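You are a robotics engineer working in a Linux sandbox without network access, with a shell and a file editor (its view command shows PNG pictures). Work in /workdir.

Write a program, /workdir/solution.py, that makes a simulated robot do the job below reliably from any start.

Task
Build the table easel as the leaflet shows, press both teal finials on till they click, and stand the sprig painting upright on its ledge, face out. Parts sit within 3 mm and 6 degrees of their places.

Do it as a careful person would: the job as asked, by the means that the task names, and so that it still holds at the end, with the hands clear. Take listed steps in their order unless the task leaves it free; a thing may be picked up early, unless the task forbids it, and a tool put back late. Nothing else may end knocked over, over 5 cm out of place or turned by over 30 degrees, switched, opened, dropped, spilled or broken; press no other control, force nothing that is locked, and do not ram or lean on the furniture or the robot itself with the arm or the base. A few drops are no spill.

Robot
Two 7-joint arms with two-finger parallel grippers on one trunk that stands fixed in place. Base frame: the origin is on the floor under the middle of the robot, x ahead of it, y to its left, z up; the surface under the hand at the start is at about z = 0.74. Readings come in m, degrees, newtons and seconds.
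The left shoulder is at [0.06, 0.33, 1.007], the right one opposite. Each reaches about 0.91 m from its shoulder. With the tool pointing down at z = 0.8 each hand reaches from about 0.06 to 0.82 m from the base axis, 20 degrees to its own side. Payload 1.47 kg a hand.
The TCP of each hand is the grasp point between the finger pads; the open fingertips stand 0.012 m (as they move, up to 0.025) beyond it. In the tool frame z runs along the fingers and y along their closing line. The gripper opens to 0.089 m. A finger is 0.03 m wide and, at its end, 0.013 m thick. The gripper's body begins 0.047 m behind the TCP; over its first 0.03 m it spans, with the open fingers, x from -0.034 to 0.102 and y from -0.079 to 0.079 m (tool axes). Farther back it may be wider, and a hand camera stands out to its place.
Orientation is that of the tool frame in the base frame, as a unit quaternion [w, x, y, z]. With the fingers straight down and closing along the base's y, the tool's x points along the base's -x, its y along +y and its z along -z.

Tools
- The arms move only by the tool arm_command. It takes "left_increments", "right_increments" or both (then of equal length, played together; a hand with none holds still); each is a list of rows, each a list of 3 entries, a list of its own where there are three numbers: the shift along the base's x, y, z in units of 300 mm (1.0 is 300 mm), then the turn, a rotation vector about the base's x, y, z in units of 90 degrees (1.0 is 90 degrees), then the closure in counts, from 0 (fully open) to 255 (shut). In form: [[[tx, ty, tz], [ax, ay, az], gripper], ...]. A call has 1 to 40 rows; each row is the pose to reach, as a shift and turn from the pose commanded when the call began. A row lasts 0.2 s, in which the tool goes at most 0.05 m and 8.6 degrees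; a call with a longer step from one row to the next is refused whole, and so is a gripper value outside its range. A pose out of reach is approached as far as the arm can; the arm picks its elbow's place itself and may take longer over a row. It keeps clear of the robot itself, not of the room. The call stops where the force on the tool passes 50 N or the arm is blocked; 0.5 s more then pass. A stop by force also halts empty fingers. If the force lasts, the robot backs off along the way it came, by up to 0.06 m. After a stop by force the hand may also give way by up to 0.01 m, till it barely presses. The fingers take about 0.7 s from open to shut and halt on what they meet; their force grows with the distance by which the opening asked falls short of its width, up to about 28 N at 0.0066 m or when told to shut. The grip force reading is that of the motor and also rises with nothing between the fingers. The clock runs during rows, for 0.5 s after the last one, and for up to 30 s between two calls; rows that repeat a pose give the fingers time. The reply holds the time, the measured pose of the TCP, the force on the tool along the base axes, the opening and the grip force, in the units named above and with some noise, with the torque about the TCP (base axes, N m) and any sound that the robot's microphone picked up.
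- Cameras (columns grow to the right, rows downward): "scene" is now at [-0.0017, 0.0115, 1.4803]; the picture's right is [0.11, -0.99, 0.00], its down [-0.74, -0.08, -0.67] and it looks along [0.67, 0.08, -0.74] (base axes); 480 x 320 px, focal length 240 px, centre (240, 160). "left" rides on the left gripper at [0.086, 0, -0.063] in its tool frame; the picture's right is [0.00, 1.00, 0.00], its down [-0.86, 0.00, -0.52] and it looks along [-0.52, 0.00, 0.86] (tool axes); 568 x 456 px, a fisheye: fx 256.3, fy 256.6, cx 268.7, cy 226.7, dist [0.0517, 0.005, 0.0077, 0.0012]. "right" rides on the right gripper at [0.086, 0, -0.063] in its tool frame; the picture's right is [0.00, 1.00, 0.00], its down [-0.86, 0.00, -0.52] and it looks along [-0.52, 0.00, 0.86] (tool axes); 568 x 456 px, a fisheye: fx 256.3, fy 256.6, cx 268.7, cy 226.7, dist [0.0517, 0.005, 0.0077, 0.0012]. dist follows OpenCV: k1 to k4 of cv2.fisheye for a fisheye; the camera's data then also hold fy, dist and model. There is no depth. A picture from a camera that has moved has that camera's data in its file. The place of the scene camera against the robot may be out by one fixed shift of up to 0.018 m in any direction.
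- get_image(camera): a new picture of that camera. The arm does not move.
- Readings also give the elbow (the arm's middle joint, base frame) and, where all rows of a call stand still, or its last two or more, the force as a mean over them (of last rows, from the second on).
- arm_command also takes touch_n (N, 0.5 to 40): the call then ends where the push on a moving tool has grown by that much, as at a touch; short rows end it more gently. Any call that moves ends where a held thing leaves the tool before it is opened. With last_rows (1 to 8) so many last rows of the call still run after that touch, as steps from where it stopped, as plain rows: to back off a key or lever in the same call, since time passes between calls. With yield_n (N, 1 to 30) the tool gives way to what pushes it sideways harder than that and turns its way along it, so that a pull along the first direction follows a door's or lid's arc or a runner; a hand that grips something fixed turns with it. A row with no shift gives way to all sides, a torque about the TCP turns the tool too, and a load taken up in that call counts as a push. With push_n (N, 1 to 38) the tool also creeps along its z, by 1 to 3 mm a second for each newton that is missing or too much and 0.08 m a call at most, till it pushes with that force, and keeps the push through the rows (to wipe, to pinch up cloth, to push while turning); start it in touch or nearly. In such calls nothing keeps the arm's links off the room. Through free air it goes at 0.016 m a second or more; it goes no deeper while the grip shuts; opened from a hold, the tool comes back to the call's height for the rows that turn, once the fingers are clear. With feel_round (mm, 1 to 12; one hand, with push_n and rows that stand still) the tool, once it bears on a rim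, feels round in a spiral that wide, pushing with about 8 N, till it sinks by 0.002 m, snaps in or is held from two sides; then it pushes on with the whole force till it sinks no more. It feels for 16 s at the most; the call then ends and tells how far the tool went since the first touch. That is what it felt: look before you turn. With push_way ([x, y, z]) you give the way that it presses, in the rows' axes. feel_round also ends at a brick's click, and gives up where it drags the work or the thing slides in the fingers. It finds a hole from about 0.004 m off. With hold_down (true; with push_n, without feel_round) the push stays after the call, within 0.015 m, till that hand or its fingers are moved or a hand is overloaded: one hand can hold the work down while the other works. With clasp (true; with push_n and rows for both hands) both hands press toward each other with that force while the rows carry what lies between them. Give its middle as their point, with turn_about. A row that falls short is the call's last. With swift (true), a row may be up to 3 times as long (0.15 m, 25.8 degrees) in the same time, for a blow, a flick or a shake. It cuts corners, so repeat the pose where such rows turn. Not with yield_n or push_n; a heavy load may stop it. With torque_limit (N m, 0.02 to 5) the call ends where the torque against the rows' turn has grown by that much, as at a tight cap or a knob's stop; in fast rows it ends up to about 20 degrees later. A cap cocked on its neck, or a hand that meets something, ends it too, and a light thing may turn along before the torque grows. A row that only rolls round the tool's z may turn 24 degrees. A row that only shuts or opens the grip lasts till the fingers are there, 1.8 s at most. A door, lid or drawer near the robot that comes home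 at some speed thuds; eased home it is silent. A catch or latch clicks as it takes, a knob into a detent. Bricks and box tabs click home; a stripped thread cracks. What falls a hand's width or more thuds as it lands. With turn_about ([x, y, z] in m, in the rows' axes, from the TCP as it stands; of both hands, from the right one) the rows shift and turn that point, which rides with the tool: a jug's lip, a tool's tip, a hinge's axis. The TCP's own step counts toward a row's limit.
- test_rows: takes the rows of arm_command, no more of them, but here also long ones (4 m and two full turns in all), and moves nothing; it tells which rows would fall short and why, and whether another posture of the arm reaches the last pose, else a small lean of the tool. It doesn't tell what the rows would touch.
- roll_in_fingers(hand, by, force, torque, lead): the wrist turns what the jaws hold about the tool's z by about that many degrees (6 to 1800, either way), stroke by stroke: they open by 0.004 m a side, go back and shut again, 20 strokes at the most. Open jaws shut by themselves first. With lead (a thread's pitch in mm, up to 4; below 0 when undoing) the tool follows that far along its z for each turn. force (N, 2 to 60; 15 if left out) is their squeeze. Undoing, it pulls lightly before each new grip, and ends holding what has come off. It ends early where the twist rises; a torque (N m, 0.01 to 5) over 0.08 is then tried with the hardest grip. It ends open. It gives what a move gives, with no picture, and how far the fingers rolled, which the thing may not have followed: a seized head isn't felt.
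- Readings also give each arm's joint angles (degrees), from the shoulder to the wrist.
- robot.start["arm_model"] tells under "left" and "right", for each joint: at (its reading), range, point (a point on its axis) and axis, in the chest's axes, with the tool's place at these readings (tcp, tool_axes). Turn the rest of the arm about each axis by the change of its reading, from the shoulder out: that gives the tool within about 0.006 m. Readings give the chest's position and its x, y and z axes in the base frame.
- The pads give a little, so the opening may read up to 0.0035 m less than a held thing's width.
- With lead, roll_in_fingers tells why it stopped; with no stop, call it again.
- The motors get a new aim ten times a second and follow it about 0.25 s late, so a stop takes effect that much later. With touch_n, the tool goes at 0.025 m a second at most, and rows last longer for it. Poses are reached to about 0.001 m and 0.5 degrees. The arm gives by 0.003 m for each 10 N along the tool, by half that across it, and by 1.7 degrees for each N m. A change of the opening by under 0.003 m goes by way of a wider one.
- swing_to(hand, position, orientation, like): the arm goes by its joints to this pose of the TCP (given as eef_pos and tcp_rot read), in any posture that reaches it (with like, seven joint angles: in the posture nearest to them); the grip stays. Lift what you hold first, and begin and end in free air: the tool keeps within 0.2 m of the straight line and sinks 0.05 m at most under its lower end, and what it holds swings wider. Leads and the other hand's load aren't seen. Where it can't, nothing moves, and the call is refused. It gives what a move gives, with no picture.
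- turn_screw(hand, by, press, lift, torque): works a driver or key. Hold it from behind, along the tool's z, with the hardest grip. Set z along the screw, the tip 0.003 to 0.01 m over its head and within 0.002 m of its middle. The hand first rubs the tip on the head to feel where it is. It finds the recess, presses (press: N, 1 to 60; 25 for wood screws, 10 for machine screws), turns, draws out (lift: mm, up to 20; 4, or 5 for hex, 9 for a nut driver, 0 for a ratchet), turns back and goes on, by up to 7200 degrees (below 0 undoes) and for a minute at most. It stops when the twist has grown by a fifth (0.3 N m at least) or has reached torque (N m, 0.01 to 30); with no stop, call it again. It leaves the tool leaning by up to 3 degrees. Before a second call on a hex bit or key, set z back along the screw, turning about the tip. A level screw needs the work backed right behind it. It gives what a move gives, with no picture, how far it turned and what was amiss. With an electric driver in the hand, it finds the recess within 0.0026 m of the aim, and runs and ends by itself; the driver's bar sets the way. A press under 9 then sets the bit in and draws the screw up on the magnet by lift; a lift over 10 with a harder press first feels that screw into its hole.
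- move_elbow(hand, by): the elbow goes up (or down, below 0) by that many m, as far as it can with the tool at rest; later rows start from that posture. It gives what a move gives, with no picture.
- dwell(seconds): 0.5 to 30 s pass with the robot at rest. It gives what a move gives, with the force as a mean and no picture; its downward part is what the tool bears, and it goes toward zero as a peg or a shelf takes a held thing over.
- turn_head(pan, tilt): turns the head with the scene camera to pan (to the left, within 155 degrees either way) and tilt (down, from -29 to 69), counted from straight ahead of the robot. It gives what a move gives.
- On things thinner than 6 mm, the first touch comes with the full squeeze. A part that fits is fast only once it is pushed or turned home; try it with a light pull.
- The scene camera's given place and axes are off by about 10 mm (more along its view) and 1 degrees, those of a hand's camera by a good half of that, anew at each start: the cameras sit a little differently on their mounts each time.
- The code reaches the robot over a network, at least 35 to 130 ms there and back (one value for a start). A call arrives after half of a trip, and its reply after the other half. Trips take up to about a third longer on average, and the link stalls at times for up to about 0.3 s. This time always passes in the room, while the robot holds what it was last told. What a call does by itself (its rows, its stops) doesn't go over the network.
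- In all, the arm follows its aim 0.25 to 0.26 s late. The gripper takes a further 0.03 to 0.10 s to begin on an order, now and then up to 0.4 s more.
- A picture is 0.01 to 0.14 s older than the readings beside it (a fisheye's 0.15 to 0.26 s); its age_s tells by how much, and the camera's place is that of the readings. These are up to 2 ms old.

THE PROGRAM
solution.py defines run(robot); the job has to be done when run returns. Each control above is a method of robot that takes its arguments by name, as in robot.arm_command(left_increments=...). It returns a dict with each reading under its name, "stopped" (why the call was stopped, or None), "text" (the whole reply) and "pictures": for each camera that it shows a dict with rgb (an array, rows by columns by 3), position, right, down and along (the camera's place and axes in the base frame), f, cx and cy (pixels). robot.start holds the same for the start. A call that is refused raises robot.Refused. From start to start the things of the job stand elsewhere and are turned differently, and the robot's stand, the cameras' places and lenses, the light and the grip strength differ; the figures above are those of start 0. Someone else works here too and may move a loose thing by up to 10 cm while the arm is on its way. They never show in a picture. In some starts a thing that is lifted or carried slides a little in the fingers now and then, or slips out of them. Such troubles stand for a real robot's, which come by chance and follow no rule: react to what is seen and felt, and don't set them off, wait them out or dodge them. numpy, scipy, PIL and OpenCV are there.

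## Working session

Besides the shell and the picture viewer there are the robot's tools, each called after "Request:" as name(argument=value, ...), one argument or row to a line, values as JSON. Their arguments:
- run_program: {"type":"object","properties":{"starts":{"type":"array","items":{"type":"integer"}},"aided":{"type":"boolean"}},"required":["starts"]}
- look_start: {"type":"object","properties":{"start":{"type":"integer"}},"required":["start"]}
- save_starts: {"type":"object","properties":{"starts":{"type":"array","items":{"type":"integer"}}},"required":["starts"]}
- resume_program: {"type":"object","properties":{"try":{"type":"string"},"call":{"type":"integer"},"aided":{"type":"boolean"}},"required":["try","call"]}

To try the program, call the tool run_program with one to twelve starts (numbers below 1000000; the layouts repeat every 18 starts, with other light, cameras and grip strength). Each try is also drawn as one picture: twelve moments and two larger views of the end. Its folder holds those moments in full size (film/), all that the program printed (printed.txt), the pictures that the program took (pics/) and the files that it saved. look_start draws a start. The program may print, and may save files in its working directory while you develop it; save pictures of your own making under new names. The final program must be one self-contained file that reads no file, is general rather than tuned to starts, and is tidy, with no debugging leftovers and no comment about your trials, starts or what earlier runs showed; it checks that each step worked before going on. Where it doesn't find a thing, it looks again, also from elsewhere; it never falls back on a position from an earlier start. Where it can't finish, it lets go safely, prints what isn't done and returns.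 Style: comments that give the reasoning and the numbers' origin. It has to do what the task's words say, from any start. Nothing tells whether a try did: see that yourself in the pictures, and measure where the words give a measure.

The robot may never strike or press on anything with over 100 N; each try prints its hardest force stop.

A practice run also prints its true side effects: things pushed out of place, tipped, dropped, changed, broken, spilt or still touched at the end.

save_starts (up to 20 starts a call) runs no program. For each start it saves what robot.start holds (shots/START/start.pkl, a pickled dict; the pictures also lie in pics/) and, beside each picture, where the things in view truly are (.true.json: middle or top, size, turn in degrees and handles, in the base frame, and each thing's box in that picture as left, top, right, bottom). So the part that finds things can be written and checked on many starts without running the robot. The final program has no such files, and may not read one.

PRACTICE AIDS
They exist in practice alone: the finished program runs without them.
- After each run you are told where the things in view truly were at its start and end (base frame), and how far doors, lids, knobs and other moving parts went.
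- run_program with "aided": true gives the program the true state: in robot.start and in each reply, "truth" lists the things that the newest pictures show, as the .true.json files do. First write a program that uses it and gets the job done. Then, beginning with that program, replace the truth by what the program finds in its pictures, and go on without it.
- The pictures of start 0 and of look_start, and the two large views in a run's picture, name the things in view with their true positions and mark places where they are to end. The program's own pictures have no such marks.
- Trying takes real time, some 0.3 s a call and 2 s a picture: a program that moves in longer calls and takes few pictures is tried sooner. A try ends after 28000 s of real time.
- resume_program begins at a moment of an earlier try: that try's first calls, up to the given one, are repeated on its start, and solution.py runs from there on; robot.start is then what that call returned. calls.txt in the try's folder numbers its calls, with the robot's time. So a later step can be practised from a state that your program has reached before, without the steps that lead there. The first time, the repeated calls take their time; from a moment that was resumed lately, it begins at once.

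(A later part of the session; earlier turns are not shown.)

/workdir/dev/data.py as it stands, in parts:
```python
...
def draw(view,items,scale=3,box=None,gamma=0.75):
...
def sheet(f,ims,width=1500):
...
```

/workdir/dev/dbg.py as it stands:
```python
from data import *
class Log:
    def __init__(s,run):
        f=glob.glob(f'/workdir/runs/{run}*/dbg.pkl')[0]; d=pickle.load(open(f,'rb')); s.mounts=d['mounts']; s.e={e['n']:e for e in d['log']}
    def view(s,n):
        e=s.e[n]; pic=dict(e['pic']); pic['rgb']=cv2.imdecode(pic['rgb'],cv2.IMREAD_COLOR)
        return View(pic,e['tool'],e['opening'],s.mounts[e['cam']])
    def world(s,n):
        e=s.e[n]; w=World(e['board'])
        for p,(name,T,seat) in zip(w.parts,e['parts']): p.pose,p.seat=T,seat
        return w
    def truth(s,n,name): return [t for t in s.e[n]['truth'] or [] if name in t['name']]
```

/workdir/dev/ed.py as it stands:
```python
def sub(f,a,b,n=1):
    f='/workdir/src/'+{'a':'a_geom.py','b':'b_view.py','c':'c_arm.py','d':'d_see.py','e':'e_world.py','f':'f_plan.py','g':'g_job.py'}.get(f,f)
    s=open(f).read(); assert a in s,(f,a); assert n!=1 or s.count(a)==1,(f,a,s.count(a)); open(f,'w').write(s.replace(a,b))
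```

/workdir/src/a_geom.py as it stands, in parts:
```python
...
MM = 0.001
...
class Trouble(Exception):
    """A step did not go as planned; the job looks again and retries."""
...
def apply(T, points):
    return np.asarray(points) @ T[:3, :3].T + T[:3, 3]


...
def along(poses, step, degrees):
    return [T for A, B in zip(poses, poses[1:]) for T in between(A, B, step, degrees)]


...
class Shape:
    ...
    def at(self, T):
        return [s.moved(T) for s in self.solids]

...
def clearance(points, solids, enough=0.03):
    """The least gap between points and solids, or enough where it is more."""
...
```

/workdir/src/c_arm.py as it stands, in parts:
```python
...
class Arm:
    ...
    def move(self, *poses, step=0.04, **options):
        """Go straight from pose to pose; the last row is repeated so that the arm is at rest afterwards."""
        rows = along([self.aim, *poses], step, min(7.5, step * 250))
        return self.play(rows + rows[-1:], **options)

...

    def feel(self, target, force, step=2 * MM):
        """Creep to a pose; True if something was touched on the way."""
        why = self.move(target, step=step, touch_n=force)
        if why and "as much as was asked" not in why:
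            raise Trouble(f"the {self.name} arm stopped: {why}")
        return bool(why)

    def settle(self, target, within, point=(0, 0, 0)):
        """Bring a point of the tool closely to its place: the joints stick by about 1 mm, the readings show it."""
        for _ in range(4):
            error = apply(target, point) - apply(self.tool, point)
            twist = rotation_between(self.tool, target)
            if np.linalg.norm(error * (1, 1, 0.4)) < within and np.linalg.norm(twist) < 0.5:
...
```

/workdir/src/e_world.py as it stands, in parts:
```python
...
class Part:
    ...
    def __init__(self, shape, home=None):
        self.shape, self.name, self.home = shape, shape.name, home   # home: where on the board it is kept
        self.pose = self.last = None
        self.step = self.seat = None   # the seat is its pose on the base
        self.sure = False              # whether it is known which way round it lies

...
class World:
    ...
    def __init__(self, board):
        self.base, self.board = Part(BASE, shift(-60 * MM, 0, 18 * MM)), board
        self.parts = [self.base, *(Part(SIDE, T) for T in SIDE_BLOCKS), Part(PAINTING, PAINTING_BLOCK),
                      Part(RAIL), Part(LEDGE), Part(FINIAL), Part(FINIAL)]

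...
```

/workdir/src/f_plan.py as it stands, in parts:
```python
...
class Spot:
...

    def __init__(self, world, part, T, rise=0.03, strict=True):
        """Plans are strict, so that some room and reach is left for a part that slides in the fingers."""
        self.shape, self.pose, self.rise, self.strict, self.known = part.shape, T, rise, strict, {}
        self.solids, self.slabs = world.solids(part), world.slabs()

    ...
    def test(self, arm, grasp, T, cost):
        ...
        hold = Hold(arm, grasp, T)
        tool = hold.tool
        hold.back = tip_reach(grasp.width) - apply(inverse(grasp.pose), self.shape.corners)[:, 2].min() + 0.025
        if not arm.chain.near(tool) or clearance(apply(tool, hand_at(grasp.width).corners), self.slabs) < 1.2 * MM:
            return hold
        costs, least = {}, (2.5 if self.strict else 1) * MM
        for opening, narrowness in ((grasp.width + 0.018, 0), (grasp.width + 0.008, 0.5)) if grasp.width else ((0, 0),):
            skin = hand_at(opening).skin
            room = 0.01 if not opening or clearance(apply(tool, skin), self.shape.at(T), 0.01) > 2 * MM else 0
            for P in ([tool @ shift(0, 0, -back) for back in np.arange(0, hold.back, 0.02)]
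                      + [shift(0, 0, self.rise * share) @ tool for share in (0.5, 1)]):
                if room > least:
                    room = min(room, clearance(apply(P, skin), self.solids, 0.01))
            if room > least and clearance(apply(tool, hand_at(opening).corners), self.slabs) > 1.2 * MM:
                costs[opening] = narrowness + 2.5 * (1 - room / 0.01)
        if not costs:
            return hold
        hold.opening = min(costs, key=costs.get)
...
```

```bash
cd /workdir; cut -c1-200 runs/023_start1/printed.txt | awk '!s[$0]++' | head -170
```

```text
[81s c21 p7] calibrated 0.81
[151s c36 p14] calibrated 0.91
[163s c36 p14]   search 
      base [531.8 100.1 764.4] tilt 0 err [-0.2  0.1  0.4] yaw -0.0 
      side [531.9 289.3 763.2] tilt 0 err [ 1.3 -0.3  1.2] yaw -0.9 
      side [531.2 -90.2 763.4] tilt 0 err [-0.5 -0.   1.4] yaw -0.6 
      painting [ 666.1 -179.7  751.1] tilt 0 err [-1.   0.2  1.1] yaw 0.3 
      rail [699.3 167.8 746.4] tilt 0 err [-0.7 -0.2  0.4] yaw -0.3 
      ledge [677.5 305.2 746.4] tilt 0 err [-0.5  0.2  0.9] yaw -0.2 
      finial [723.2  -4.8 746.4] tilt 0 err [-0.8  0.2  0.9] yaw 76.8 
      finial [470.8 228.2 746.4] tilt 0 err [-0.2  0.2  0.9] yaw -15.1
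[163s c36 p14] STEP left side
[164s c36 p14]   pick side left at [556.6 289.6 901.3] lean 0 roll -4 grasp [ 24.    0.  138.2] open 30 cost 0.0
[188s c40 p15]     track side s=0.80 n=150 d=[-0.4  0.2  0. ] r=[ 0.1 -0.   0.5] 
[194s c42 p15]     feel 6N -> False short by [-0.5 -0.1  0.3] F=[-1.3  0.3 -0.3] 
[197s c43 p16]     track side s=0.82 n=165 d=[-0.1 -0.5 -0. ] r=[ 0.1 -0.   0.4] 
[206s c47 p16]   lifted w=11.9 dq=[-16.   0.  17.   0.  -3.   0.   2.]
[214s c49 p17]     track side in hand s=0.84 n=116 d=[-0.4  0.7  0.1] r=[ 0.1 -0.2  0.1] err [-0.1 -1.   1.2] yaw -0.2
[214s c49 p17]     track base s=0.90 n=285 d=[-0.7 -0.5 -0.3] r=[ 0. -0. -0.] 
[220s c51 p18]     track side in hand s=0.84 n=115 d=[-0.1  0.1  0.1] r=[ 0.1  0.  -0. ] err [ 0.7 -0.5  1.8] yaw -0.2
[221s c51 p18]     track base s=0.93 n=281 d=[ 0.2 -0.3  0. ] r=[ 0.   0.  -0.1] 
[232s c55 p18]     feel 5N -> True short by [ 1.1  0.8 10.9] F=[ 0.9 -0.3  0.5] 
[232s c55 p18]   release
[239s c58 p19]     track base s=0.86 n=446 d=[-0.1  0.2 -0.2] r=[ 0.1 -0.1 -0. ] 
[240s c58 p19]     track side s=0.82 n=152 d=[-0.5 -0.   0.2] r=[-0.   0.2 -0.1] err [-0.3 -0.7  0.3] yaw -0.3
[240s c58 p19] STEP right side
[240s c58 p19]   pick side right at [555.8 -90.2 901.4] lean 0 roll 26 grasp [ 24.    0.  138.2] open 30 cost 0.0
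[253s c62 p20]     track side s=0.67 n=190 d=[ 0.4  0.2 -0. ] r=[ 0.  -0.   0.3] 
[259s c64 p20]     feel 6N -> False short by [-0.4  0.   0.8] F=[ 0.5  0.3 -0.5] 
[262s c65 p21]     track side s=0.70 n=165 d=[-0.  -0.2 -0. ] r=[ 0.  -0.   0.1] 
[266s c67 p21]   lifted w=11.7 dq=[-18.   1.  20.  -0.  -7.   0.   5.]
[272s c69 p22]     track side in hand s=0.73 n=117 d=[0.4 0.1 0.9] r=[-0.1  0.2  0. ] err [ 0.5 -0.2  1. ] yaw -0.5
[272s c69 p22]     track base s=0.73 n=490 d=[0.2 1.  0.1] r=[-0.  -0.   0.2] 
[278s c71 p23]     track side in hand s=0.75 n=118 d=[0.  0.  0.2] r=[0. 0. 0.] err [ 0.2 -0.1  1.1] yaw -0.5
[278s c71 p23]     track base s=0.72 n=489 d=[-0.   0.   0.2] r=[-0.  -0.1 -0. ] 
[286s c75 p23]     feel 5N -> True short by [ 0.8 -1.8  9.5] F=[ 1.5  1.1 -0.6] 
[286s c75 p23]   release
[291s c78 p24]     track base s=0.67 n=660 d=[ 0.2 -0.1 -0.1] r=[ 0.1  0.  -0.2] 
[291s c78 p24]     track side s=0.64 n=151 d=[-0.1 -0.1  0.1] r=[-0.   0.1 -0.1] err [0.1 0.2 0.3] yaw -0.3
[291s c78 p24] STEP ledge
[291s c78 p24]   pick ledge left at [679.5 302.2 774.1] lean 0 roll -36 grasp [-3.5  0.  27.7] open 45 cost 0.0
[302s c83 p25]   confirm ledge True 0.85 0.58 0.55 0.47 0.60 0.61 0.37 0.49 tilt 0 head 124 err [ 0.2 -0.5  0.9] yaw -0.5
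[305s c85 p25]     feel 6N -> False short by [ 0.3  1.  -1.5] F=[ 0.4 -0.6  0.3] 
[308s c86 p26]     track ledge s=0.69 n=269 d=[ 0.1 -0.   0.1] r=[-0.   0.  -0.1] 
[313s c89 p26]   lifted w=26.8 dq=[-6.  0.  8.  0. -6.  0.  4.]
[324s c91 p27]     track ledge in hand s=0.63 n=234 d=[-0.5  0.3 -0.2] r=[-0.  -0.4 -0.1] err [-0.8 -0.2  0. ] yaw -0.4
[324s c91 p27]     track base s=0.80 n=233 d=[-0.4 -0.1 -0.1] r=[-0.   0.  -0.1] 
[329s c93 p28]     track ledge in hand s=0.64 n=234 d=[-0.2  0.2  0.2] r=[-0.2 -0.3 -0. ] err [-1.1 -0.1  0.4] yaw -0.4
[330s c93 p28]     track base s=0.83 n=208 d=[-0.1  0.1  0. ] r=[-0. -0. -0.] 
[342s c98 p28]     feel 5N -> True short by [ 1.1  0.5 10.3] F=[-0.7 -0.5  1.9] 
[342s c98 p28]   release
[347s c101 p29]     track base s=0.77 n=664 d=[ 0.5 -0.2  0.1] r=[ 0.1  0.1 -0. ] 
[347s c101 p29]     track ledge s=0.82 n=260 d=[-0.3 -0.1  0.8] r=[-0.3  2.8 -0.2] err [-0.7 -0.8  1.7] yaw -0.6
[347s c101 p29] STEP rail
[348s c101 p29]   pick rail left at [699.3 167.8 774.1] lean 0 roll 80 grasp [ 0.   0.  27.7] open 42 cost 0.7
[355s c104 p30]   confirm rail True 0.96 0.46 tilt 0 head -4 err [-0.7  0.3  0.4] yaw -0.3
[357s c106 p30]     feel 6N -> False short by [ 0.8 -0.1  0.1] F=[ 0.  -0.6 -0.7] 
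[359s c107 p31]     track rail s=0.92 n=148 d=[-0.2  0.3  0.4] r=[ 0.1 -0.   0. ] 
[366s c111 p31]   lifted w=24.0 dq=[-15.   2.  22.  -1. -19.   2.  10.]
[378s c113 p32]     track rail in hand s=0.84 n=115 d=[0.  0.9 0.4] r=[-0.4 -0.2  0.2] err [-1.5  0.3  0.9] yaw -0.1
[378s c113 p32]     track base s=0.78 n=426 d=[0.4 0.4 0. ] r=[-0.  -0.  -0.3] 
[383s c115 p33]     track rail in hand s=0.84 n=113 d=[-0.  0.  0.] r=[-0.   0.1 -0. ] err [-0.7 -0.2  0.8] yaw 0.1
[383s c115 p33]     track base s=0.83 n=433 d=[-0.1  0.  -0.1] r=[ 0.  -0.   0.1] 
[396s c120 p33]     feel 5N -> True short by [ 1.4 -0.2  9.4] F=[-0.8  0.8  0.6] 
[396s c120 p33]   release
[401s c123 p34]     track base s=0.76 n=799 d=[0.4 0.4 0.1] r=[-0.   0.1  0.2] 
[401s c123 p34]     track rail s=0.87 n=114 d=[0.1 0.1 0. ] r=[ 0.1 -0.  -0.1] err [-0.8  0.5  0.5] yaw -0.3
[401s c123 p34] STEP left finial
[403s c123 p34]   pick finial left at [470.8 228.2 777.1] lean 0 roll 68 grasp [ 0.   0.  30.7] open 41 cost 0.0
[412s c126 p35]   confirm finial True 0.71 0.47 0.38 0.38 0.46 0.40 0.31 0.41 0.50 0.47 tilt 0 head 84 err [-0.6  0.6  0.9] yaw 15.9
[415s c128 p35]     feel 6N -> False short by [ 0.9 -0.1  0.7] F=[-0.6 -0.1  1. ] 
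[417s c129 p36]     track finial s=0.71 n=72 d=[-0.4 -0.1 -0. ] r=[ 0.  0. -0.] 
[421s c132 p36]   lifted w=22.6 dq=[-24.   1.  23.   0.  -5.   0.   4.]
[433s c134 p37]     track finial in hand s=0.92 n=48 d=[ 0.3  0.8 -1.6] r=[-0.4 -1.6 -0. ] err [-0.9 -0.3  1. ] yaw 30.8
[433s c134 p37]     track base s=0.73 n=691 d=[-0.2 -0.1  0. ] r=[-0.   0.1 -0.1] 
[437s c136 p38]     track finial in hand s=0.89 n=46 d=[-0.2  0.1  0. ] r=[-0.1 -0.1 -0. ] err [-1.3  0.1  1.6] yaw 31.4
[438s c136 p38]     track base s=0.76 n=660 d=[-0.3  0.  -0. ] r=[ 0.  -0.  -0.1] 
[445s c141 p38]     feel 5N -> True short by [ 1.7  1.  17.7] F=[0.  0.1 1.6] 
[448s c142 p39]     track finial in hand s=0.86 n=46 d=[-0.1 -0.   0.1] r=[ 0.  -0.1  0. ] err [-0.6 -0.1  1.9] yaw 31.4
[448s c142 p39]     track base s=0.76 n=645 d=[ 0.6 -0.1 -0.1] r=[ 0.  -0.1 -0. ] 
[454s c145 p40]     track finial in hand s=0.89 n=48 d=[-0.1 -0.   0.1] r=[ 0.  -0.1  0. ] err [-1.1 -0.   1.3] yaw 31.4
[455s c145 p40]     track base s=0.77 n=653 d=[-0.2  0.  -0.1] r=[ 0. -0. -0.] 
[461s c148 p40]     heard: snap
[461s c148 p40]     feel 5N -> True short by [ 0.8  0.  13.6] F=[-0.9  0.8 -1.4] heard: snap
[464s c149 p41]     track finial in hand s=0.85 n=46 d=[ 0.1  0.1 -0. ] r=[-0.   0.1 -0. ] err [-0.7  0.5  0.9] yaw 31.4
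[464s c149 p41]     track base s=0.69 n=637 d=[-0.9 -0.2  0.1] r=[0.1 0.1 0.8] 
[472s c152 p42]     track finial in hand s=0.89 n=46 d=[ 0.4 -0.  -0.4] r=[ 0.  -0.9  0. ] err [-0.9  0.1  1.3] yaw 31.2
[473s c152 p42]     track base s=0.64 n=651 d=[ 0.1 -0.5 -0.1] r=[ 0.  -0.1 -0.1] 
[481s c157 p42]     feel 5N -> True short by [ 1.9  0.2 27.3] F=[0.8 0.4 0.1] heard: snap
[484s c158 p43]     track finial in hand s=0.84 n=46 d=[-0.1  0.  -0. ] r=[ 0.  -0.2  0. ] err [-0.8 -0.4  1. ] yaw 31.0
[484s c158 p43]     track base s=0.65 n=649 d=[-0.5 -0.2  0. ] r=[-0.   0.   0.2] 
[492s c161 p44]     track finial in hand s=0.86 n=46 d=[-0. -0.  0.] r=[ 0.  -0.1  0. ] err [-0.8 -0.1  1.7] yaw 31.2
[492s c161 p44]     track base s=0.57 n=662 d=[-2.5  0.8  0. ] r=[ 0.1 -0.   2.8] 
[498s c163 p45]     track finial in hand s=0.84 n=47 d=[-0.  0.  0.] r=[ 0.  -0.1  0. ] err [-0.9 -0.2  1.5] yaw 31.8
[498s c163 p45]     track base s=0.55 n=656 d=[-2.   3.3  0.1] r=[ 0.  -0.   2.5] 
[504s c165 p46]     track finial in hand s=0.84 n=46 d=[-0.  0.  0.] r=[ 0.  -0.1  0. ] err [-1.1  0.3  1. ] yaw 31.5
[504s c165 p46]     track base s=0.58 n=658 d=[-1.4  0.3 -0. ] r=[ 0.  -0.1  2. ] 
[510s c167 p47]     track finial in hand s=0.86 n=46 d=[-0.  0.  0.] r=[ 0.  -0.1  0. ] err [-0.7  0.3  1.4] yaw 31.4
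[510s c167 p47]     track base s=0.54 n=658 d=[-2.4  1.4 -0. ] r=[ 0.1 -0.1  2.8] 
[519s c171 p47]     feel 5N -> True short by [ 1.5  1.  28.9] F=[0.8 0.  0.3] heard: snap
[521s c172 p48]     track finial in hand s=0.82 n=46 d=[-0.1 -0.  -0. ] r=[-0.  -0.1  0. ] err [-1.1 -0.5  1. ] yaw 31.4
[522s c172 p48]     track base s=0.60 n=646 d=[-2.5  0.8 -0. ] r=[0.  0.1 2.3] 
[529s c175 p49]     track finial in hand s=0.84 n=46 d=[0. 0. 0.] r=[-0.  -0.1  0. ] err [-1.3  0.3  0.1] yaw 31.5
[530s c175 p49]     track base s=0.47 n=664 d=[-2.6  2.4  0.1] r=[-0.  -0.   2.7] 
[536s c177 p50]     track finial in hand s=0.84 n=46 d=[ 0.  0. -0.] r=[ 0. -0.  0.] err [-0.5 -0.4  1. ] yaw 31.9
[536s c177 p50]     track base s=0.46 n=660 d=[-2.4  4.3 -0. ] r=[ 0.  -0.1  1.5] 
[543s c179 p51]     track finial in hand s=0.82 n=46 d=[-0.  0.  0.] r=[-0.   0.1  0. ] err [-1.3 -0.1  1.6] yaw 31.7
[543s c179 p51]     track base s=0.45 n=663 d=[-1.7  1.8 -0. ] r=[ 0.  -0.1  1.3] 
[549s c181 p52]     track finial in hand s=0.86 n=46 d=[-0.9 -0.   0.9] r=[-0.   6.5  0. ] err [-1.  -0.1  0.5] yaw 31.8
[549s c181 p52]     track base s=0.44 n=665 d=[-0.9  0.1  0.1] r=[ 0.  -0.   0.2] 
Trying again: the easel is not where it was.
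[549s c181 p52]   recover
[553s c182 p53]     track finial in hand s=0.85 n=46 d=[ 0. -0.  0.] r=[-0.  0. -0.] err [-1.  -0.1  0.5] yaw 31.8
[553s c182 p53]   set_down
[562s c183 p53]     STOPPED stopped in row 14 (left hand): the force on the tool passed its limit at 70 N (the readings are from after the stop); the commanded pose is now the measured one [629.5 163.
[562s c183 p53]     heard: pop
Trying again: the left arm stopped: stopped in row 14 (left hand): the force on the tool passed its limit at 70 N (the readings are from after the stop); the commanded pose is now the measured one.
[562s c183 p53]   recover
[565s c184 p54]     track finial in hand s=0.59 n=44 d=[-11.2  -0.1   0.5] r=[ -0.  -22.6   0. ] err [-14.5   0.   -6.9] yaw 33.7
[565s c184 p54]   set_down
[576s c185 p54]     STOPPED stopped in row 17 (left hand): the force on the tool passed its limit at 67 N (the readings are from after the stop); the commanded pose is now the measured one [631.9 165.
Trying again: the left arm stopped: stopped in row 17 (left hand): the force on the tool passed its limit at 67 N (the readings are from after the stop); the commanded pose is now the measured one.
[576s c185 p54]   recover
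[579s c186 p55]     track finial in hand s=0.63 n=43 d=[ 0.1  0.  -3. ] r=[-0.1 -2.3 -0. ] err [  1.9   9.5 -11.2] yaw 33.2
[579s c186 p55]   set_down
[585s c187 p55]     STOPPED stopped in row 8 (left hand): the force on the tool passed its limit at 60 N (the readings are from after the stop); the commanded pose is now the measured one [670.4 167.9
Trying again: the left arm stopped: stopped in row 8 (left hand): the force on the tool passed its limit at 60 N (the readings are from after the stop); the commanded pose is now the measured one.
[585s c187 p55]   recover
[588s c188 p56]     track finial in hand s=0.64 n=37 d=[-4.   0.  -7.1] r=[ -0.  -15.7  -0. ] err [ -3.3   9.7 -12.6] yaw 33.4
[588s c188 p56]   set_down
Trying again: there is no place for the finial.
[705s c188 p56]   recover
[745s c189 p57]     track finial in hand s=0.65 n=37 d=[ 0. -0.  0.] r=[ 0.  -0.1  0. ] err [ -3.3   9.7 -11.6] yaw 33.4
[745s c189 p57]   set_down
[870s c189 p57]   recover
[919s c190 p58]     track finial in hand s=0.63 n=39 d=[-0.  0. -0.] r=[-0.  -0.1 -0. ] err [ -3.3   9.7 -11.6] yaw 33.4
[919s c190 p58]   set_down
[1051s c190 p58]   recover
[1110s c191 p59]     track finial in hand s=0.63 n=37 d=[ 0.1 -0.1  0.1] r=[ 0. -0.  0.] err [ -3.2   9.7 -11.7] yaw 33.4
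[1110s c191 p59]   set_down
[1253s c191 p59]   recover
[1311s c192 p60]     track finial in hand s=0.66 n=37 d=[-0.  -0.1  0. ] r=[ 0. -0.  0.] err [ -3.2   9.7 -11.7] yaw 33.4
[1311s c192 p60]   set_down
[1444s c192 p60]   recover
[1504s c193 p61]     track finial in hand s=0.64 n=36 d=[ 0.1 -0.1  0. ] r=[ 0. -0.  0.] err [ -3.    9.7 -11.7] yaw 33.3
[1504s c193 p61]   set_down
[1612s c193 p61]   recover
Traceback (most recent call last):
  File "solution.py", line 1874, in run
    try: _run(_R(robot))
         ~~~~^^^^^^^^^^^
  File "solution.py", line 1789, in run
    job.build()
    ~~~~~~~~~^^
  File "solution.py", line 1764, in build
    self.recover()
    ~~~~~~~~~~~~^^
  File "solution.py", line 1820, in g
    r=f(*a,**k)
  File "solution.py", line 1750, in recover
    self.measure(on_base=False)
    ~~~~~~~~~~~~^^^^^^^^^^^^^^^
  File "solution.py", line 1561, in measure
    view, shape = load.arm.look(), load.part.shape
                  ~~~~~~~~~~~~~^^
  File "solution.py", line 1810, in look
    v=_look(self); _D['truth']=self.readings.get('truth'); _D['n']+=1; v.n=_D['n']
  File "solution.py", line 632, in look
    picture = self.note(self.robot.get_image(camera=self.name))["pictures"][self.name]
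                        ~~~~~~~~~~~~~~~~~~~~^^^^^^^^^^^^^^^^^^
```

```bash
cd /workdir; cut -c1-200 runs/023_start4/printed.txt | head -90; ls runs/023_start1 runs/023_start1/film
```

```text
[85s c21 p7] calibrated 0.89
[161s c36 p14] calibrated 0.94
[170s c36 p14]   search 
      base [432.  -49.8 763.6] tilt 0 err [-0.   0.2 -0.4] yaw 0.0 
      side [431.5 140.4 762.5] tilt 0 err [0.5 0.2 0.5] yaw 0.3 
      side [ 431.6 -239.8  762.4] tilt 0 err [-0.3  0.1  0.4] yaw 0.0 
      painting [ 566.6 -329.6  750. ] tilt 0 err [-0.5  0.2 -0. ] yaw 0.5 
      rail [627.3 191.9 745.6] tilt 0 err [-0.7 -0.1 -0.4] yaw -0.7 
      ledge [308.8 273.2 739.6] tilt 0 err [0.3 0.1 0.1] yaw -0.2 
      finial [ 352.2 -384.4  745.6] tilt 0 err [0.2 0.6 0.1] yaw 29.0 
      finial [496.8 212.2 745.6] tilt 0 err [-0.2  0.2  0.1] yaw -51.7
[170s c36 p14] STEP left side
[170s c36 p14]   pick side left at [455.6 140.3 900.7] lean 0 roll -26 grasp [ 24.    0.  138.2] open 30 cost 0.0
[195s c40 p15]     track side s=0.74 n=138 d=[-0.1 -0.6  0. ] r=[ 0.   0.  -0.2] 
[201s c42 p15]     feel 6N -> False short by [-0.4  0.4 -0.1] F=[0.8 1.1 0.2] 
[204s c43 p16]     track side s=0.80 n=152 d=[-0.2 -0.2 -0.1] r=[ 0.1 -0.   0. ] 
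[210s c45 p16]   lifted w=11.9 dq=[-31.  -1.  31.   0.   2.  -0.  -2.]
[214s c46 p16]     STOPPED stopped in row 9 (left hand): the held thing left the tool; the commanded pose is now the measured one [455.6  -7.8 935. ]
Trying again: the left arm stopped: stopped in row 9 (left hand): the held thing left the tool; the commanded pose is now the measured one.
[214s c46 p16]   recover
[216s c47 p16]   audit
[243s c54 p19]     track base s=0.61 n=1055 d=[ 0.2 -0.   0.2] r=[0.  0.1 0.1] 
[243s c54 p19] STEP left side
[243s c54 p19]   pick side right at [ 455.8 -239.9  900.6] lean 0 roll 13 grasp [ 24.    0.  138.2] open 30 cost 0.0
[257s c58 p20]     track side s=0.68 n=147 d=[-0.1 -0.2  0. ] r=[0.  0.  0.1] 
[263s c60 p20]     feel 6N -> False short by [ 1.1  1.3 -1.1] F=[-1.1 -0.3 -0.4] 
[266s c61 p21]     track side s=0.81 n=148 d=[ 0.2 -0.  -0. ] r=[-0.  -0.  -0.1] 
[272s c64 p21]   lifted w=12.0 dq=[-25.  -1.  24.  -0.   5.   0.  -4.]
[277s c66 p22]     track side in hand s=0.67 n=103 d=[-0.7  0.3 -0.4] r=[ 0.1 -0.3  0.1] err [-0.6 -0.7 -0.3] yaw 0.0
[278s c66 p22]     track base s=0.78 n=280 d=[-0.8 -0.1 -0.2] r=[ 0.  -0.   0.1] 
[280s c67 p22]     FORCE [-1.7 -2.4 11.9]
[283s c68 p22]     FORCE [-1.7 -2.4 11.9]
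[283s c68 p23]     track side in hand s=0.71 n=105 d=[0.2 0.2 0. ] r=[-0.3  0.1  0. ] err [-0.4 -0.9  0.2] yaw -0.1
[283s c68 p23]     track base s=0.79 n=263 d=[-0.4 -0.6 -0.1] r=[ 0.  -0.  -0.2] 
[286s c69 p23]     FORCE [-1.1 -1.1 20.1]
[287s c70 p23]     FORCE [ 0.7 -1.3 25.4]
[289s c71 p23]     FORCE [ 2.7 -0.1 27.1]
[290s c72 p23]     FORCE [ 2.5 -0.3 24.8]
[292s c73 p23]     feel 5N -> True short by [ 6.9  5.1 36.3] F=[ 0.4 -0.2  1.7] 
[295s c74 p24]     track side in hand s=0.63 n=93 d=[ 1.3 -0.3 -2.8] r=[ 0.3 -1.7  0. ] err [  0.2  -0.4 -11.8] yaw 0.2
[295s c74 p24]     track base s=0.81 n=260 d=[ 0.1  0.1 -0.1] r=[ 0. -0.  0.] 
[301s c77 p25]     track side in hand s=0.60 n=91 d=[-1.8 -0.2 -0.7] r=[ 0.2 -1.3  0. ] err [ -0.3   0.6 -11.6] yaw 0.2
[301s c77 p25]     track base s=0.76 n=278 d=[ 0.1  0.3 -0.1] r=[ 0. -0.  0.] 
[306s c81 p25]     feel 5N -> True short by [ 7.   5.5 34.9] F=[ 0.7 -0.3  1.2] 
[309s c82 p26]     track side in hand s=0.56 n=93 d=[-0.1  0.1 -0.2] r=[-0.1 -0.2  0. ] err [ -0.4   0.1 -10.8] yaw 0.2
[309s c82 p26]     track base s=0.79 n=256 d=[-0.1  0.2 -0.1] r=[ 0. -0.  0.] 
[314s c85 p27]     track side in hand s=0.54 n=93 d=[ 0.1 -0.1 -0. ] r=[0.2 0.  0. ] err [ -0.2  -0.3 -11. ] yaw 0.2
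[315s c85 p27]     track base s=0.76 n=271 d=[ 0.2 -0.5 -0. ] r=[ 0. -0. -0.] 
[321s c89 p27]     feel 5N -> True short by [ 6.8  5.1 35.4] F=[-0.1 -0.3  0. ] 
[324s c90 p28]     track side in hand s=0.68 n=89 d=[  1.3   0.1 -11.7] r=[-0.1  2.8  0.1] err [-0.4 -0.6  0.1] yaw -0.8
[324s c90 p28]     track base s=0.80 n=255 d=[-0.1 -0.  -0.1] r=[ 0.  -0.   0.1] 
Trying again: the side has slid so that the hand has no room.
[327s c91 p28]   recover
[329s c92 p29]     track side in hand s=0.72 n=88 d=[-0.3 -0.  -0.1] r=[ 0.  -0.2  0. ] err [-0.1  0.5  0.6] yaw -0.8
[329s c92 p29]   set_down
Trying again: there is no place for the side.
[331s c92 p29]   recover
[336s c93 p30]     track side in hand s=0.73 n=88 d=[-0. -0.  0.] r=[-0. -0.  0.] err [-0.1  0.5  0.6] yaw -0.9
[336s c93 p30]   set_down
Trying again: there is no place for the side.
[337s c93 p30]   recover
[342s c94 p31]     track side in hand s=0.73 n=88 d=[-0. -0.  0.] r=[-0.  0.  0.] err [-0.2  0.5  0.6] yaw -0.9
[342s c94 p31]   set_down
Trying again: there is no place for the side.
[344s c94 p31]   recover
[349s c95 p32]     track side in hand s=0.72 n=88 d=[-0. -0.  0.] r=[0. 0. 0.] err [-0.2  0.5  0.6] yaw -0.9
[349s c95 p32]   set_down
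Trying again: there is no place for the side.
[351s c95 p32]   recover
[356s c96 p33]     track side in hand s=0.72 n=88 d=[-0. -0.  0.] r=[ 0. -0.  0.] err [-0.2  0.5  0.5] yaw -0.9
[356s c96 p33]   set_down
Trying again: there is no place for the side.
[358s c96 p33]   recover
[362s c97 p34]     track side in hand s=0.71 n=88 d=[-0. -0.  0.] r=[-0.  0.  0.] err [-0.2  0.5  0.5] yaw -0.9
[362s c97 p34]   set_down
Trying again: there is no place for the side.
[364s c97 p34]   recover
[369s c98 p35]     track side in hand s=0.72 n=88 d=[-0. -0.  0.] r=[-0. -0.  0.] err [-0.2  0.6  0.5] yaw -1.0
[369s c98 p35]   set_down
Trying again: there is no place for the side.
[371s c98 p35]   recover
[375s c99 p36]     track side in hand s=0.71 n=88 d=[-0. -0.  0.] r=[0. 0. 0.] err [-0.2  0.6  0.5] yaw -1.0
[375s c99 p36]   set_down
Trying again: there is no place for the side.
[377s c99 p36]   recover
[382s c100 p37]     track side in hand s=0.73 n=89 d=[-0. -0.  0.] r=[0. 0. 0.] err [-0.2  0.6  0.5] yaw -1.0
[382s c100 p37]   set_down
Trying again: there is no place for the side.
[384s c100 p37]   recover
[389s c101 p38]     track side in hand s=0.71 n=90 d=[-0. -0.  0.] r=[0. 0. 0.] err [-0.3  0.6  0.4] yaw -1.0
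runs/023_start1:
calls.txt
dbg.pkl
film
film.png
pics
printed.txt
solution.py

runs/023_start1/film:
00_0s.png
01_21s.png
02_49s.png
03_73s.png
04_114s.png
05_136s.png
06_175s.png
07_208s.png
08_262s.png
09_314s.png
10_437s.png
11_497s.png
```

```bash
cd /workdir; cut -c1-200 runs/023_start3/printed.txt | grep -n -A14 "STEP.*finial" | cut -c1-170 | head -70; sed -n 138,153p runs/023_start1/calls.txt | cut -c1-330; cd dev; python -c "
from dbg import *
L=Log('023_start1')
for n in range(37,44): print(n, L.e[n]['tool'][:3,3]*1000, [(t['name'][-6:],t['centre']) for t in L.e[n]['truth'] if 'finial' in t['name'] or 'rail' in t['name'] or 'side' in t['name']])
"
```

```text
68:[392s c115 p34] STEP left finial
69-[399s c115 p34]   pick finial right at [518.9  62.2 775.8] lean 0 roll -38 grasp [ 0.   0.  30.7] open 41 cost 1.6
70-[415s c119 p35]   confirm finial True 0.72 0.49 0.50 0.52 0.53 0.52 0.33 0.51 0.45 0.42 tilt 0 head -89 err [ 0.3 -0.9 -0.4] yaw 60.9
71-[418s c121 p35]     feel 6N -> False short by [ 0.3 -0.1  0.4] F=[-0.6 -0.2 -0.1] 
72-[420s c122 p36]     track finial s=0.61 n=73 d=[-0.3 -0.2  0.1] r=[ 0. -0. -0.] 
73-[424s c124 p36]   lifted w=22.6 dq=[-25.   5.  32.  -1. -25.   4.  15.]
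74-[430s c126 p37]     track finial in hand s=0.83 n=47 d=[ 0.8  0.5 -1.5] r=[-0.3 -1.4  0. ] err [ 0.   0.1 -0.4] yaw 46.4
75-[431s c126 p37]     track base s=0.71 n=786 d=[0.5 0.1 0.2] r=[ 0.1  0.1 -0.1] 
76-[435s c128 p38]     track finial in hand s=0.82 n=47 d=[-0.1  0.   0. ] r=[-0.  -0.1  0. ] err [ 0.7 -0.1  0.6] yaw 46.4
77-[436s c128 p38]     track base s=0.73 n=739 d=[-0.  -0.1  0.2] r=[ 0.1  0.1 -0. ] 
78-[441s c130 p38]     heard: snap
79-[441s c130 p38]     feel 5N -> True short by [ 0.4 -0.2 10.4] F=[ 0.7 -1.1  0.5] heard: snap
80-[441s c130 p38]   press
81-[441s c130 p38]   release
82-[446s c133 p39]     track base s=0.71 n=931 d=[-0.3  0.3 -0. ] r=[0.  0.  0.1] 
--
84:[446s c133 p39] STEP right finial
85-[447s c133 p39]   pick finial right at [ 744.  -317.5  775.8] lean 0 roll -3 grasp [ 0.   0.  30.7] open 41 cost 0.4
86-[457s c135 p40]   confirm finial True 0.78 0.46 0.54 0.43 0.41 0.48 0.47 0.46 0.37 0.40 tilt 0 head 166 err [-0.9 -0.3 -0.4] yaw -17.1
87-[461s c137 p40]     feel 6N -> False short by [ 0.2  0.2 -0.4] F=[-0.8 -0.5 -0.2] heard: snap
88-[464s c138 p41]     track finial s=0.18 n=72 d=[-0.3 -1.9  0. ] r=[ 0.   0.  -0.2] 
89-Trying again: the finial is gone.
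90:[465s c139 p41] STEP right finial
91-[465s c139 p41]   find
92-[490s c146 p44]   search 
93-      finial [ 700.3 -244.7  745.1] tilt 0 err [ 0.3  0.3 -0.4] yaw -57.1
94-[507s c150 p46]   confirm finial True 0.67 0.55 0.37 0.40 0.43 0.35 0.32 0.37 0.37 0.36 tilt 0 head 123 err [ 0.5  0.9 -0.4] yaw -40.8
95-[510s c150 p46]   pick finial right at [ 700.5 -243.6  778.3] lean 12 roll -86 grasp [ 0.5  0.  33.3] open 41 cost 0.8
96-[520s c153 p47]     track finial s=0.70 n=73 d=[-0.  -1.7 -0. ] r=[ 0.  -0.   0.6] 
97-[523s c155 p47]     feel 6N -> False short by [-0.1  0.3 -0.3] F=[-0.5 -0.1 -0.2] heard: snap
98-[525s c156 p48]     track finial s=0.71 n=70 d=[ 0.5 -0.6  0.2] r=[ 0. -0.  0.] 
99-[531s c159 p48]   lifted w=22.7 dq=[-14.   2.  20.  -1. -16.   4.   8.]
100-[540s c161 p49]     track finial in hand s=0.87 n=46 d=[-0.2  0.3 -0.5] r=[-0.2  0.1  0. ] err [ 0.8 -1.4 -0.6] yaw -70.6
101-[541s c161 p49]     track base s=0.74 n=669 d=[ 0.4  0.3 -0. ] r=[ 0. -0.  0.] 
102-[546s c163 p50]     track finial in hand s=0.86 n=45 d=[ 0.   0.  -0.1] r=[ 0.   0.1 -0. ] err [-0.  -1.7 -1. ] yaw -70.6
103-[546s c163 p50]     track base s=0.80 n=643 d=[-0.1  0.3 -0.1] r=[ 0. -0.  0.] 
104-[552s c165 p50]     heard: snap
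138 287.0 s arm_command
139 288.0 s arm_command
140 289.1 s arm_command
141 290.9 s arm_command
142 291.4 s get_image
143 293.2 s arm_command
144 294.2 s arm_command
145 294.6 s get_image
146 296.2 s arm_command
147 297.2 s arm_command
148 299.1 s arm_command
149 299.5 s get_image
150 301.4 s arm_command
151 302.4 s arm_command
152 302.9 s get_image
153 304.6 s arm_command
37 [556.9 140.9 988.6] [('l side', [0.532, 0.142, 0.843]), ('l side', [0.532, 0.058, 0.843]), ('p rail', [0.557, 0.1, 0.92]), ('finial', [0.557, 0.141, 0.97]), ('finial', [0.724, -0.005, 0.757])]
38 [556.6 142.6 969.2] [('l side', [0.532, 0.142, 0.843]), ('l side', [0.532, 0.058, 0.843]), ('p rail', [0.557, 0.1, 0.92]), ('finial', [0.557, 0.142, 0.95]), ('finial', [0.724, -0.005, 0.757])]
39 [558.  143.6 963.6] [('l side', [0.532, 0.142, 0.843]), ('l side', [0.532, 0.058, 0.843]), ('p rail', [0.557, 0.1, 0.92]), ('finial', [0.558, 0.143, 0.944]), ('finial', [0.724, -0.005, 0.757])]
40 [557.6 143.4 967. ] [('l side', [0.532, 0.142, 0.843]), ('l side', [0.532, 0.058, 0.843]), ('p rail', [0.557, 0.1, 0.92]), ('finial', [0.558, 0.143, 0.948]), ('finial', [0.724, -0.005, 0.757])]
41 [557.  142.2 961.6] [('l side', [0.533, 0.141, 0.848]), ('l side', [0.532, 0.058, 0.843]), ('p rail', [0.557, 0.099, 0.925]), ('finial', [0.557, 0.141, 0.943]), ('finial', [0.724, -0.005, 0.757])]
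42 [557.8 143.1 969.6] [('l side', [0.535, 0.142, 0.856]), ('l side', [0.532, 0.058, 0.843]), ('p rail', [0.558, 0.1, 0.933]), ('finial', [0.558, 0.142, 0.951]), ('finial', [0.724, -0.005, 0.757])]
43 [555.9 141.7 968.3] [('l side', [0.533, 0.141, 0.855]), ('l side', [0.532, 0.058, 0.843]), ('p rail', [0.556, 0.099, 0.931]), ('finial', [0.556, 0.141, 0.95]), ('finial', [0.724, -0.005, 0.757])]
```

```bash
cd /workdir/dev; python -c "
from dbg import *
L=Log('023_start4')
for t in L.e[19]['truth']: print(t)
sheet('/tmp/a.png',[draw(L.view(n),[],1) for n in (17,18,19)],1750)
"
```

```text
{'name': 'easel side', 'centre': [0.435, -0.02, 0.77], 'size': [0.012, 0.091, 0.182], 'yaw': -53.0, 'tilt': 90, 'foot_top_z': [0.764, 0.776]}
{'name': 'easel side', 'centre': [0.432, -0.24, 0.841], 'size': [0.012, 0.091, 0.182], 'yaw': -90.0, 'tilt': 0, 'foot_top_z': [0.75, 0.932]}
{'name': 'easel ledge', 'centre': [0.312, 0.273, 0.75], 'size': [0.15, 0.027, 0.021], 'yaw': 89.0, 'tilt': 0, 'foot_top_z': [0.74, 0.761]}
{'name': 'easel top rail', 'centre': [0.628, 0.192, 0.752], 'size': [0.132, 0.024, 0.012], 'yaw': 97.0, 'tilt': 0, 'foot_top_z': [0.746, 0.758]}
{'name': 'sprig painting', 'centre': [0.567, -0.33, 0.801], 'size': [0.102, 0.102, 0.012], 'yaw': -90.0, 'tilt': 90, 'foot_top_z': [0.75, 0.852]}
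{'name': 'teal finial', 'centre': [0.497, 0.212, 0.757], 'size': [0.023, 0.023, 0.023], 'yaw': -106.0, 'tilt': 0, 'foot_top_z': [0.746, 0.769]}
{'name': 'teal finial', 'centre': [0.352, -0.385, 0.757], 'size': [0.023, 0.023, 0.023], 'yaw': 23.0, 'tilt': 0, 'foot_top_z': [0.746, 0.769]}
{'name': 'easel base', 'centre': [0.432, -0.05, 0.755], 'size': [0.16, 0.12, 0.018], 'yaw': -90.0, 'tilt': 0, 'foot_top_z': [0.746, 0.764]}
{'name': 'blue project board', 'centre': [0.492, -0.05, 0.754], 'size': [0.78, 0.32, 0.028], 'yaw': -90.0, 'tilt': 0, 'foot_top_z': [0.74, 0.768]}
{'name': 'table easel leaflet', 'centre': [0.767, -0.057, 0.873], 'size': [0.42, 0.193, 0.265], 'yaw': -90.0, 'tilt': 0, 'foot_top_z': [0.74, 1.005]}
```

View /tmp/a.png

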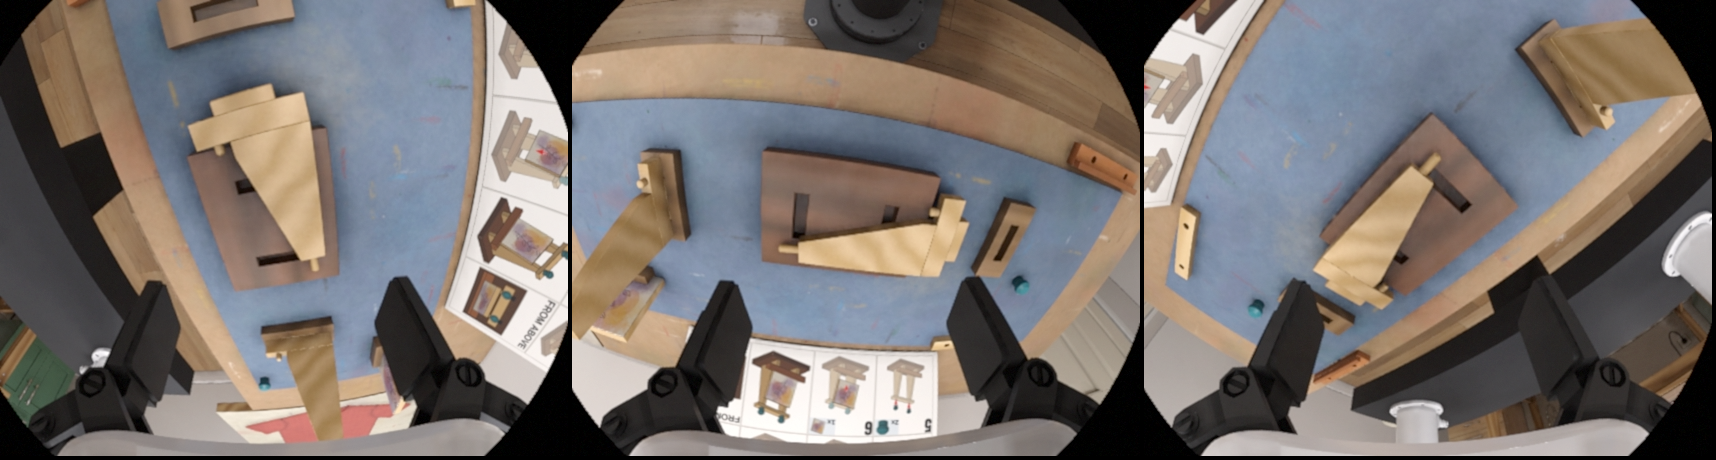

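```bash
cd /workdir; cp -r src /tmp/src_v1; python - <<'E'
import sys; sys.path.insert(0,'dev')
from ed import sub
# ---- arm
sub('c','''    def feel(self, target, force, step=2 * MM):
        """Creep to a pose; True if something was touched on the way."""
        why = self.move(target, step=step, touch_n=force)
        if why and "as much as was asked" not in why:
            raise Trouble(f"the {self.name} arm stopped: {why}")
        return bool(why)
''','''    def feel(self, target, force, step=2 * MM):
        """Go slowly to a pose; True if something was touched on the way."""
        why = self.move(target, step=step, touch_n=force)
        if why and "as much as was asked" not in why:
            raise Trouble(f"the {self.name} arm stopped: {why}")
        return bool(why)

    def creep(self, target):
        """A short move close to things, on which nothing should be met."""
        if self.feel(target, 6, step=5 * MM):
            raise Trouble(f"the {self.name} hand met something")
''')
sub('c','''        rows = along([self.aim, *poses], step, min(7.5, step * 250))''','''        rows = along([self.aim, *poses], step, np.clip(step * 250, 2, 7.5))''')
# ---- plan
sub('f','''    def __init__(self, world, part, T, rise=0.03, strict=True):
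        """Plans are strict, so that some room and reach is left for a part that slides in the fingers."""
        self.shape, self.pose, self.rise, self.strict, self.known = part.shape, T, rise, strict, {}''','''    def __init__(self, world, part, T, rise=0.03, strict=True):
        """Plans are strict, to leave room and reach for a slide in the fingers; a grasp already made is not."""
        self.shape, self.pose, self.rise, self.strict, self.known = part.shape, T, rise, strict, {}''')
sub('f','''            room = 0.01 if not opening or clearance(apply(tool, skin), self.shape.at(T), 0.01) > 2 * MM else 0
''','''            fouls = self.strict and opening and clearance(apply(tool, skin), self.shape.at(T), 0.01) < 2 * MM
            room = 0 if fouls else 0.01
''')
E
grep -n "def stages" -A20 src/e_world.py | head -30
```

```text
118:    def stages(self, part, near):
119-        """Poses at which a part could be put down for a while, the nearest first."""
120-        if part.shape in BLOCK_DEPTHS:
121-            blocks = [self.board @ other.home for other in self.parts if other.shape is part.shape]
122-            free = [T for T in blocks if clearance(apply(T, [part.shape.middle]), self.solids(part)) > 0]
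123-            yield from sorted(free, key=lambda T: distance(T, near))
124-        solids, rests = self.solids(part), RESTS[part.shape][:2 if part.shape in (SIDE, FINIAL) else 1]
125-        spots = apply(self.board, ground_grid((-0.13, -0.33), (0.13, 0.34), 0.03).reshape(-1, 3))
126-        offered = []
127-        for spot in sorted(spots, key=lambda spot: np.linalg.norm(spot - apply(near, part.shape.middle))):
128-            for rest, yaw in itertools.product(rests, range(0, 360, 45)):
129-                T = level(spot, yaw) @ rest
130-                skin = apply(T, part.shape.skin)
131-                if (clearance(skin, solids) >= 0.03 and np.ptp(self.ground(skin)[:, 2]) < MM
132-                        and all(np.any(np.array(misfit(part.shape, T, old)) > (0.08, 20)) for old in offered)):
133-                    offered.append(T)
134-                    yield T
135-
136-    def watch(self, view, *but):
137-        """Give up for lost the loose parts that a picture should show well and doesn't: someone moved them."""
138-        for part in self.parts[1:]:
```

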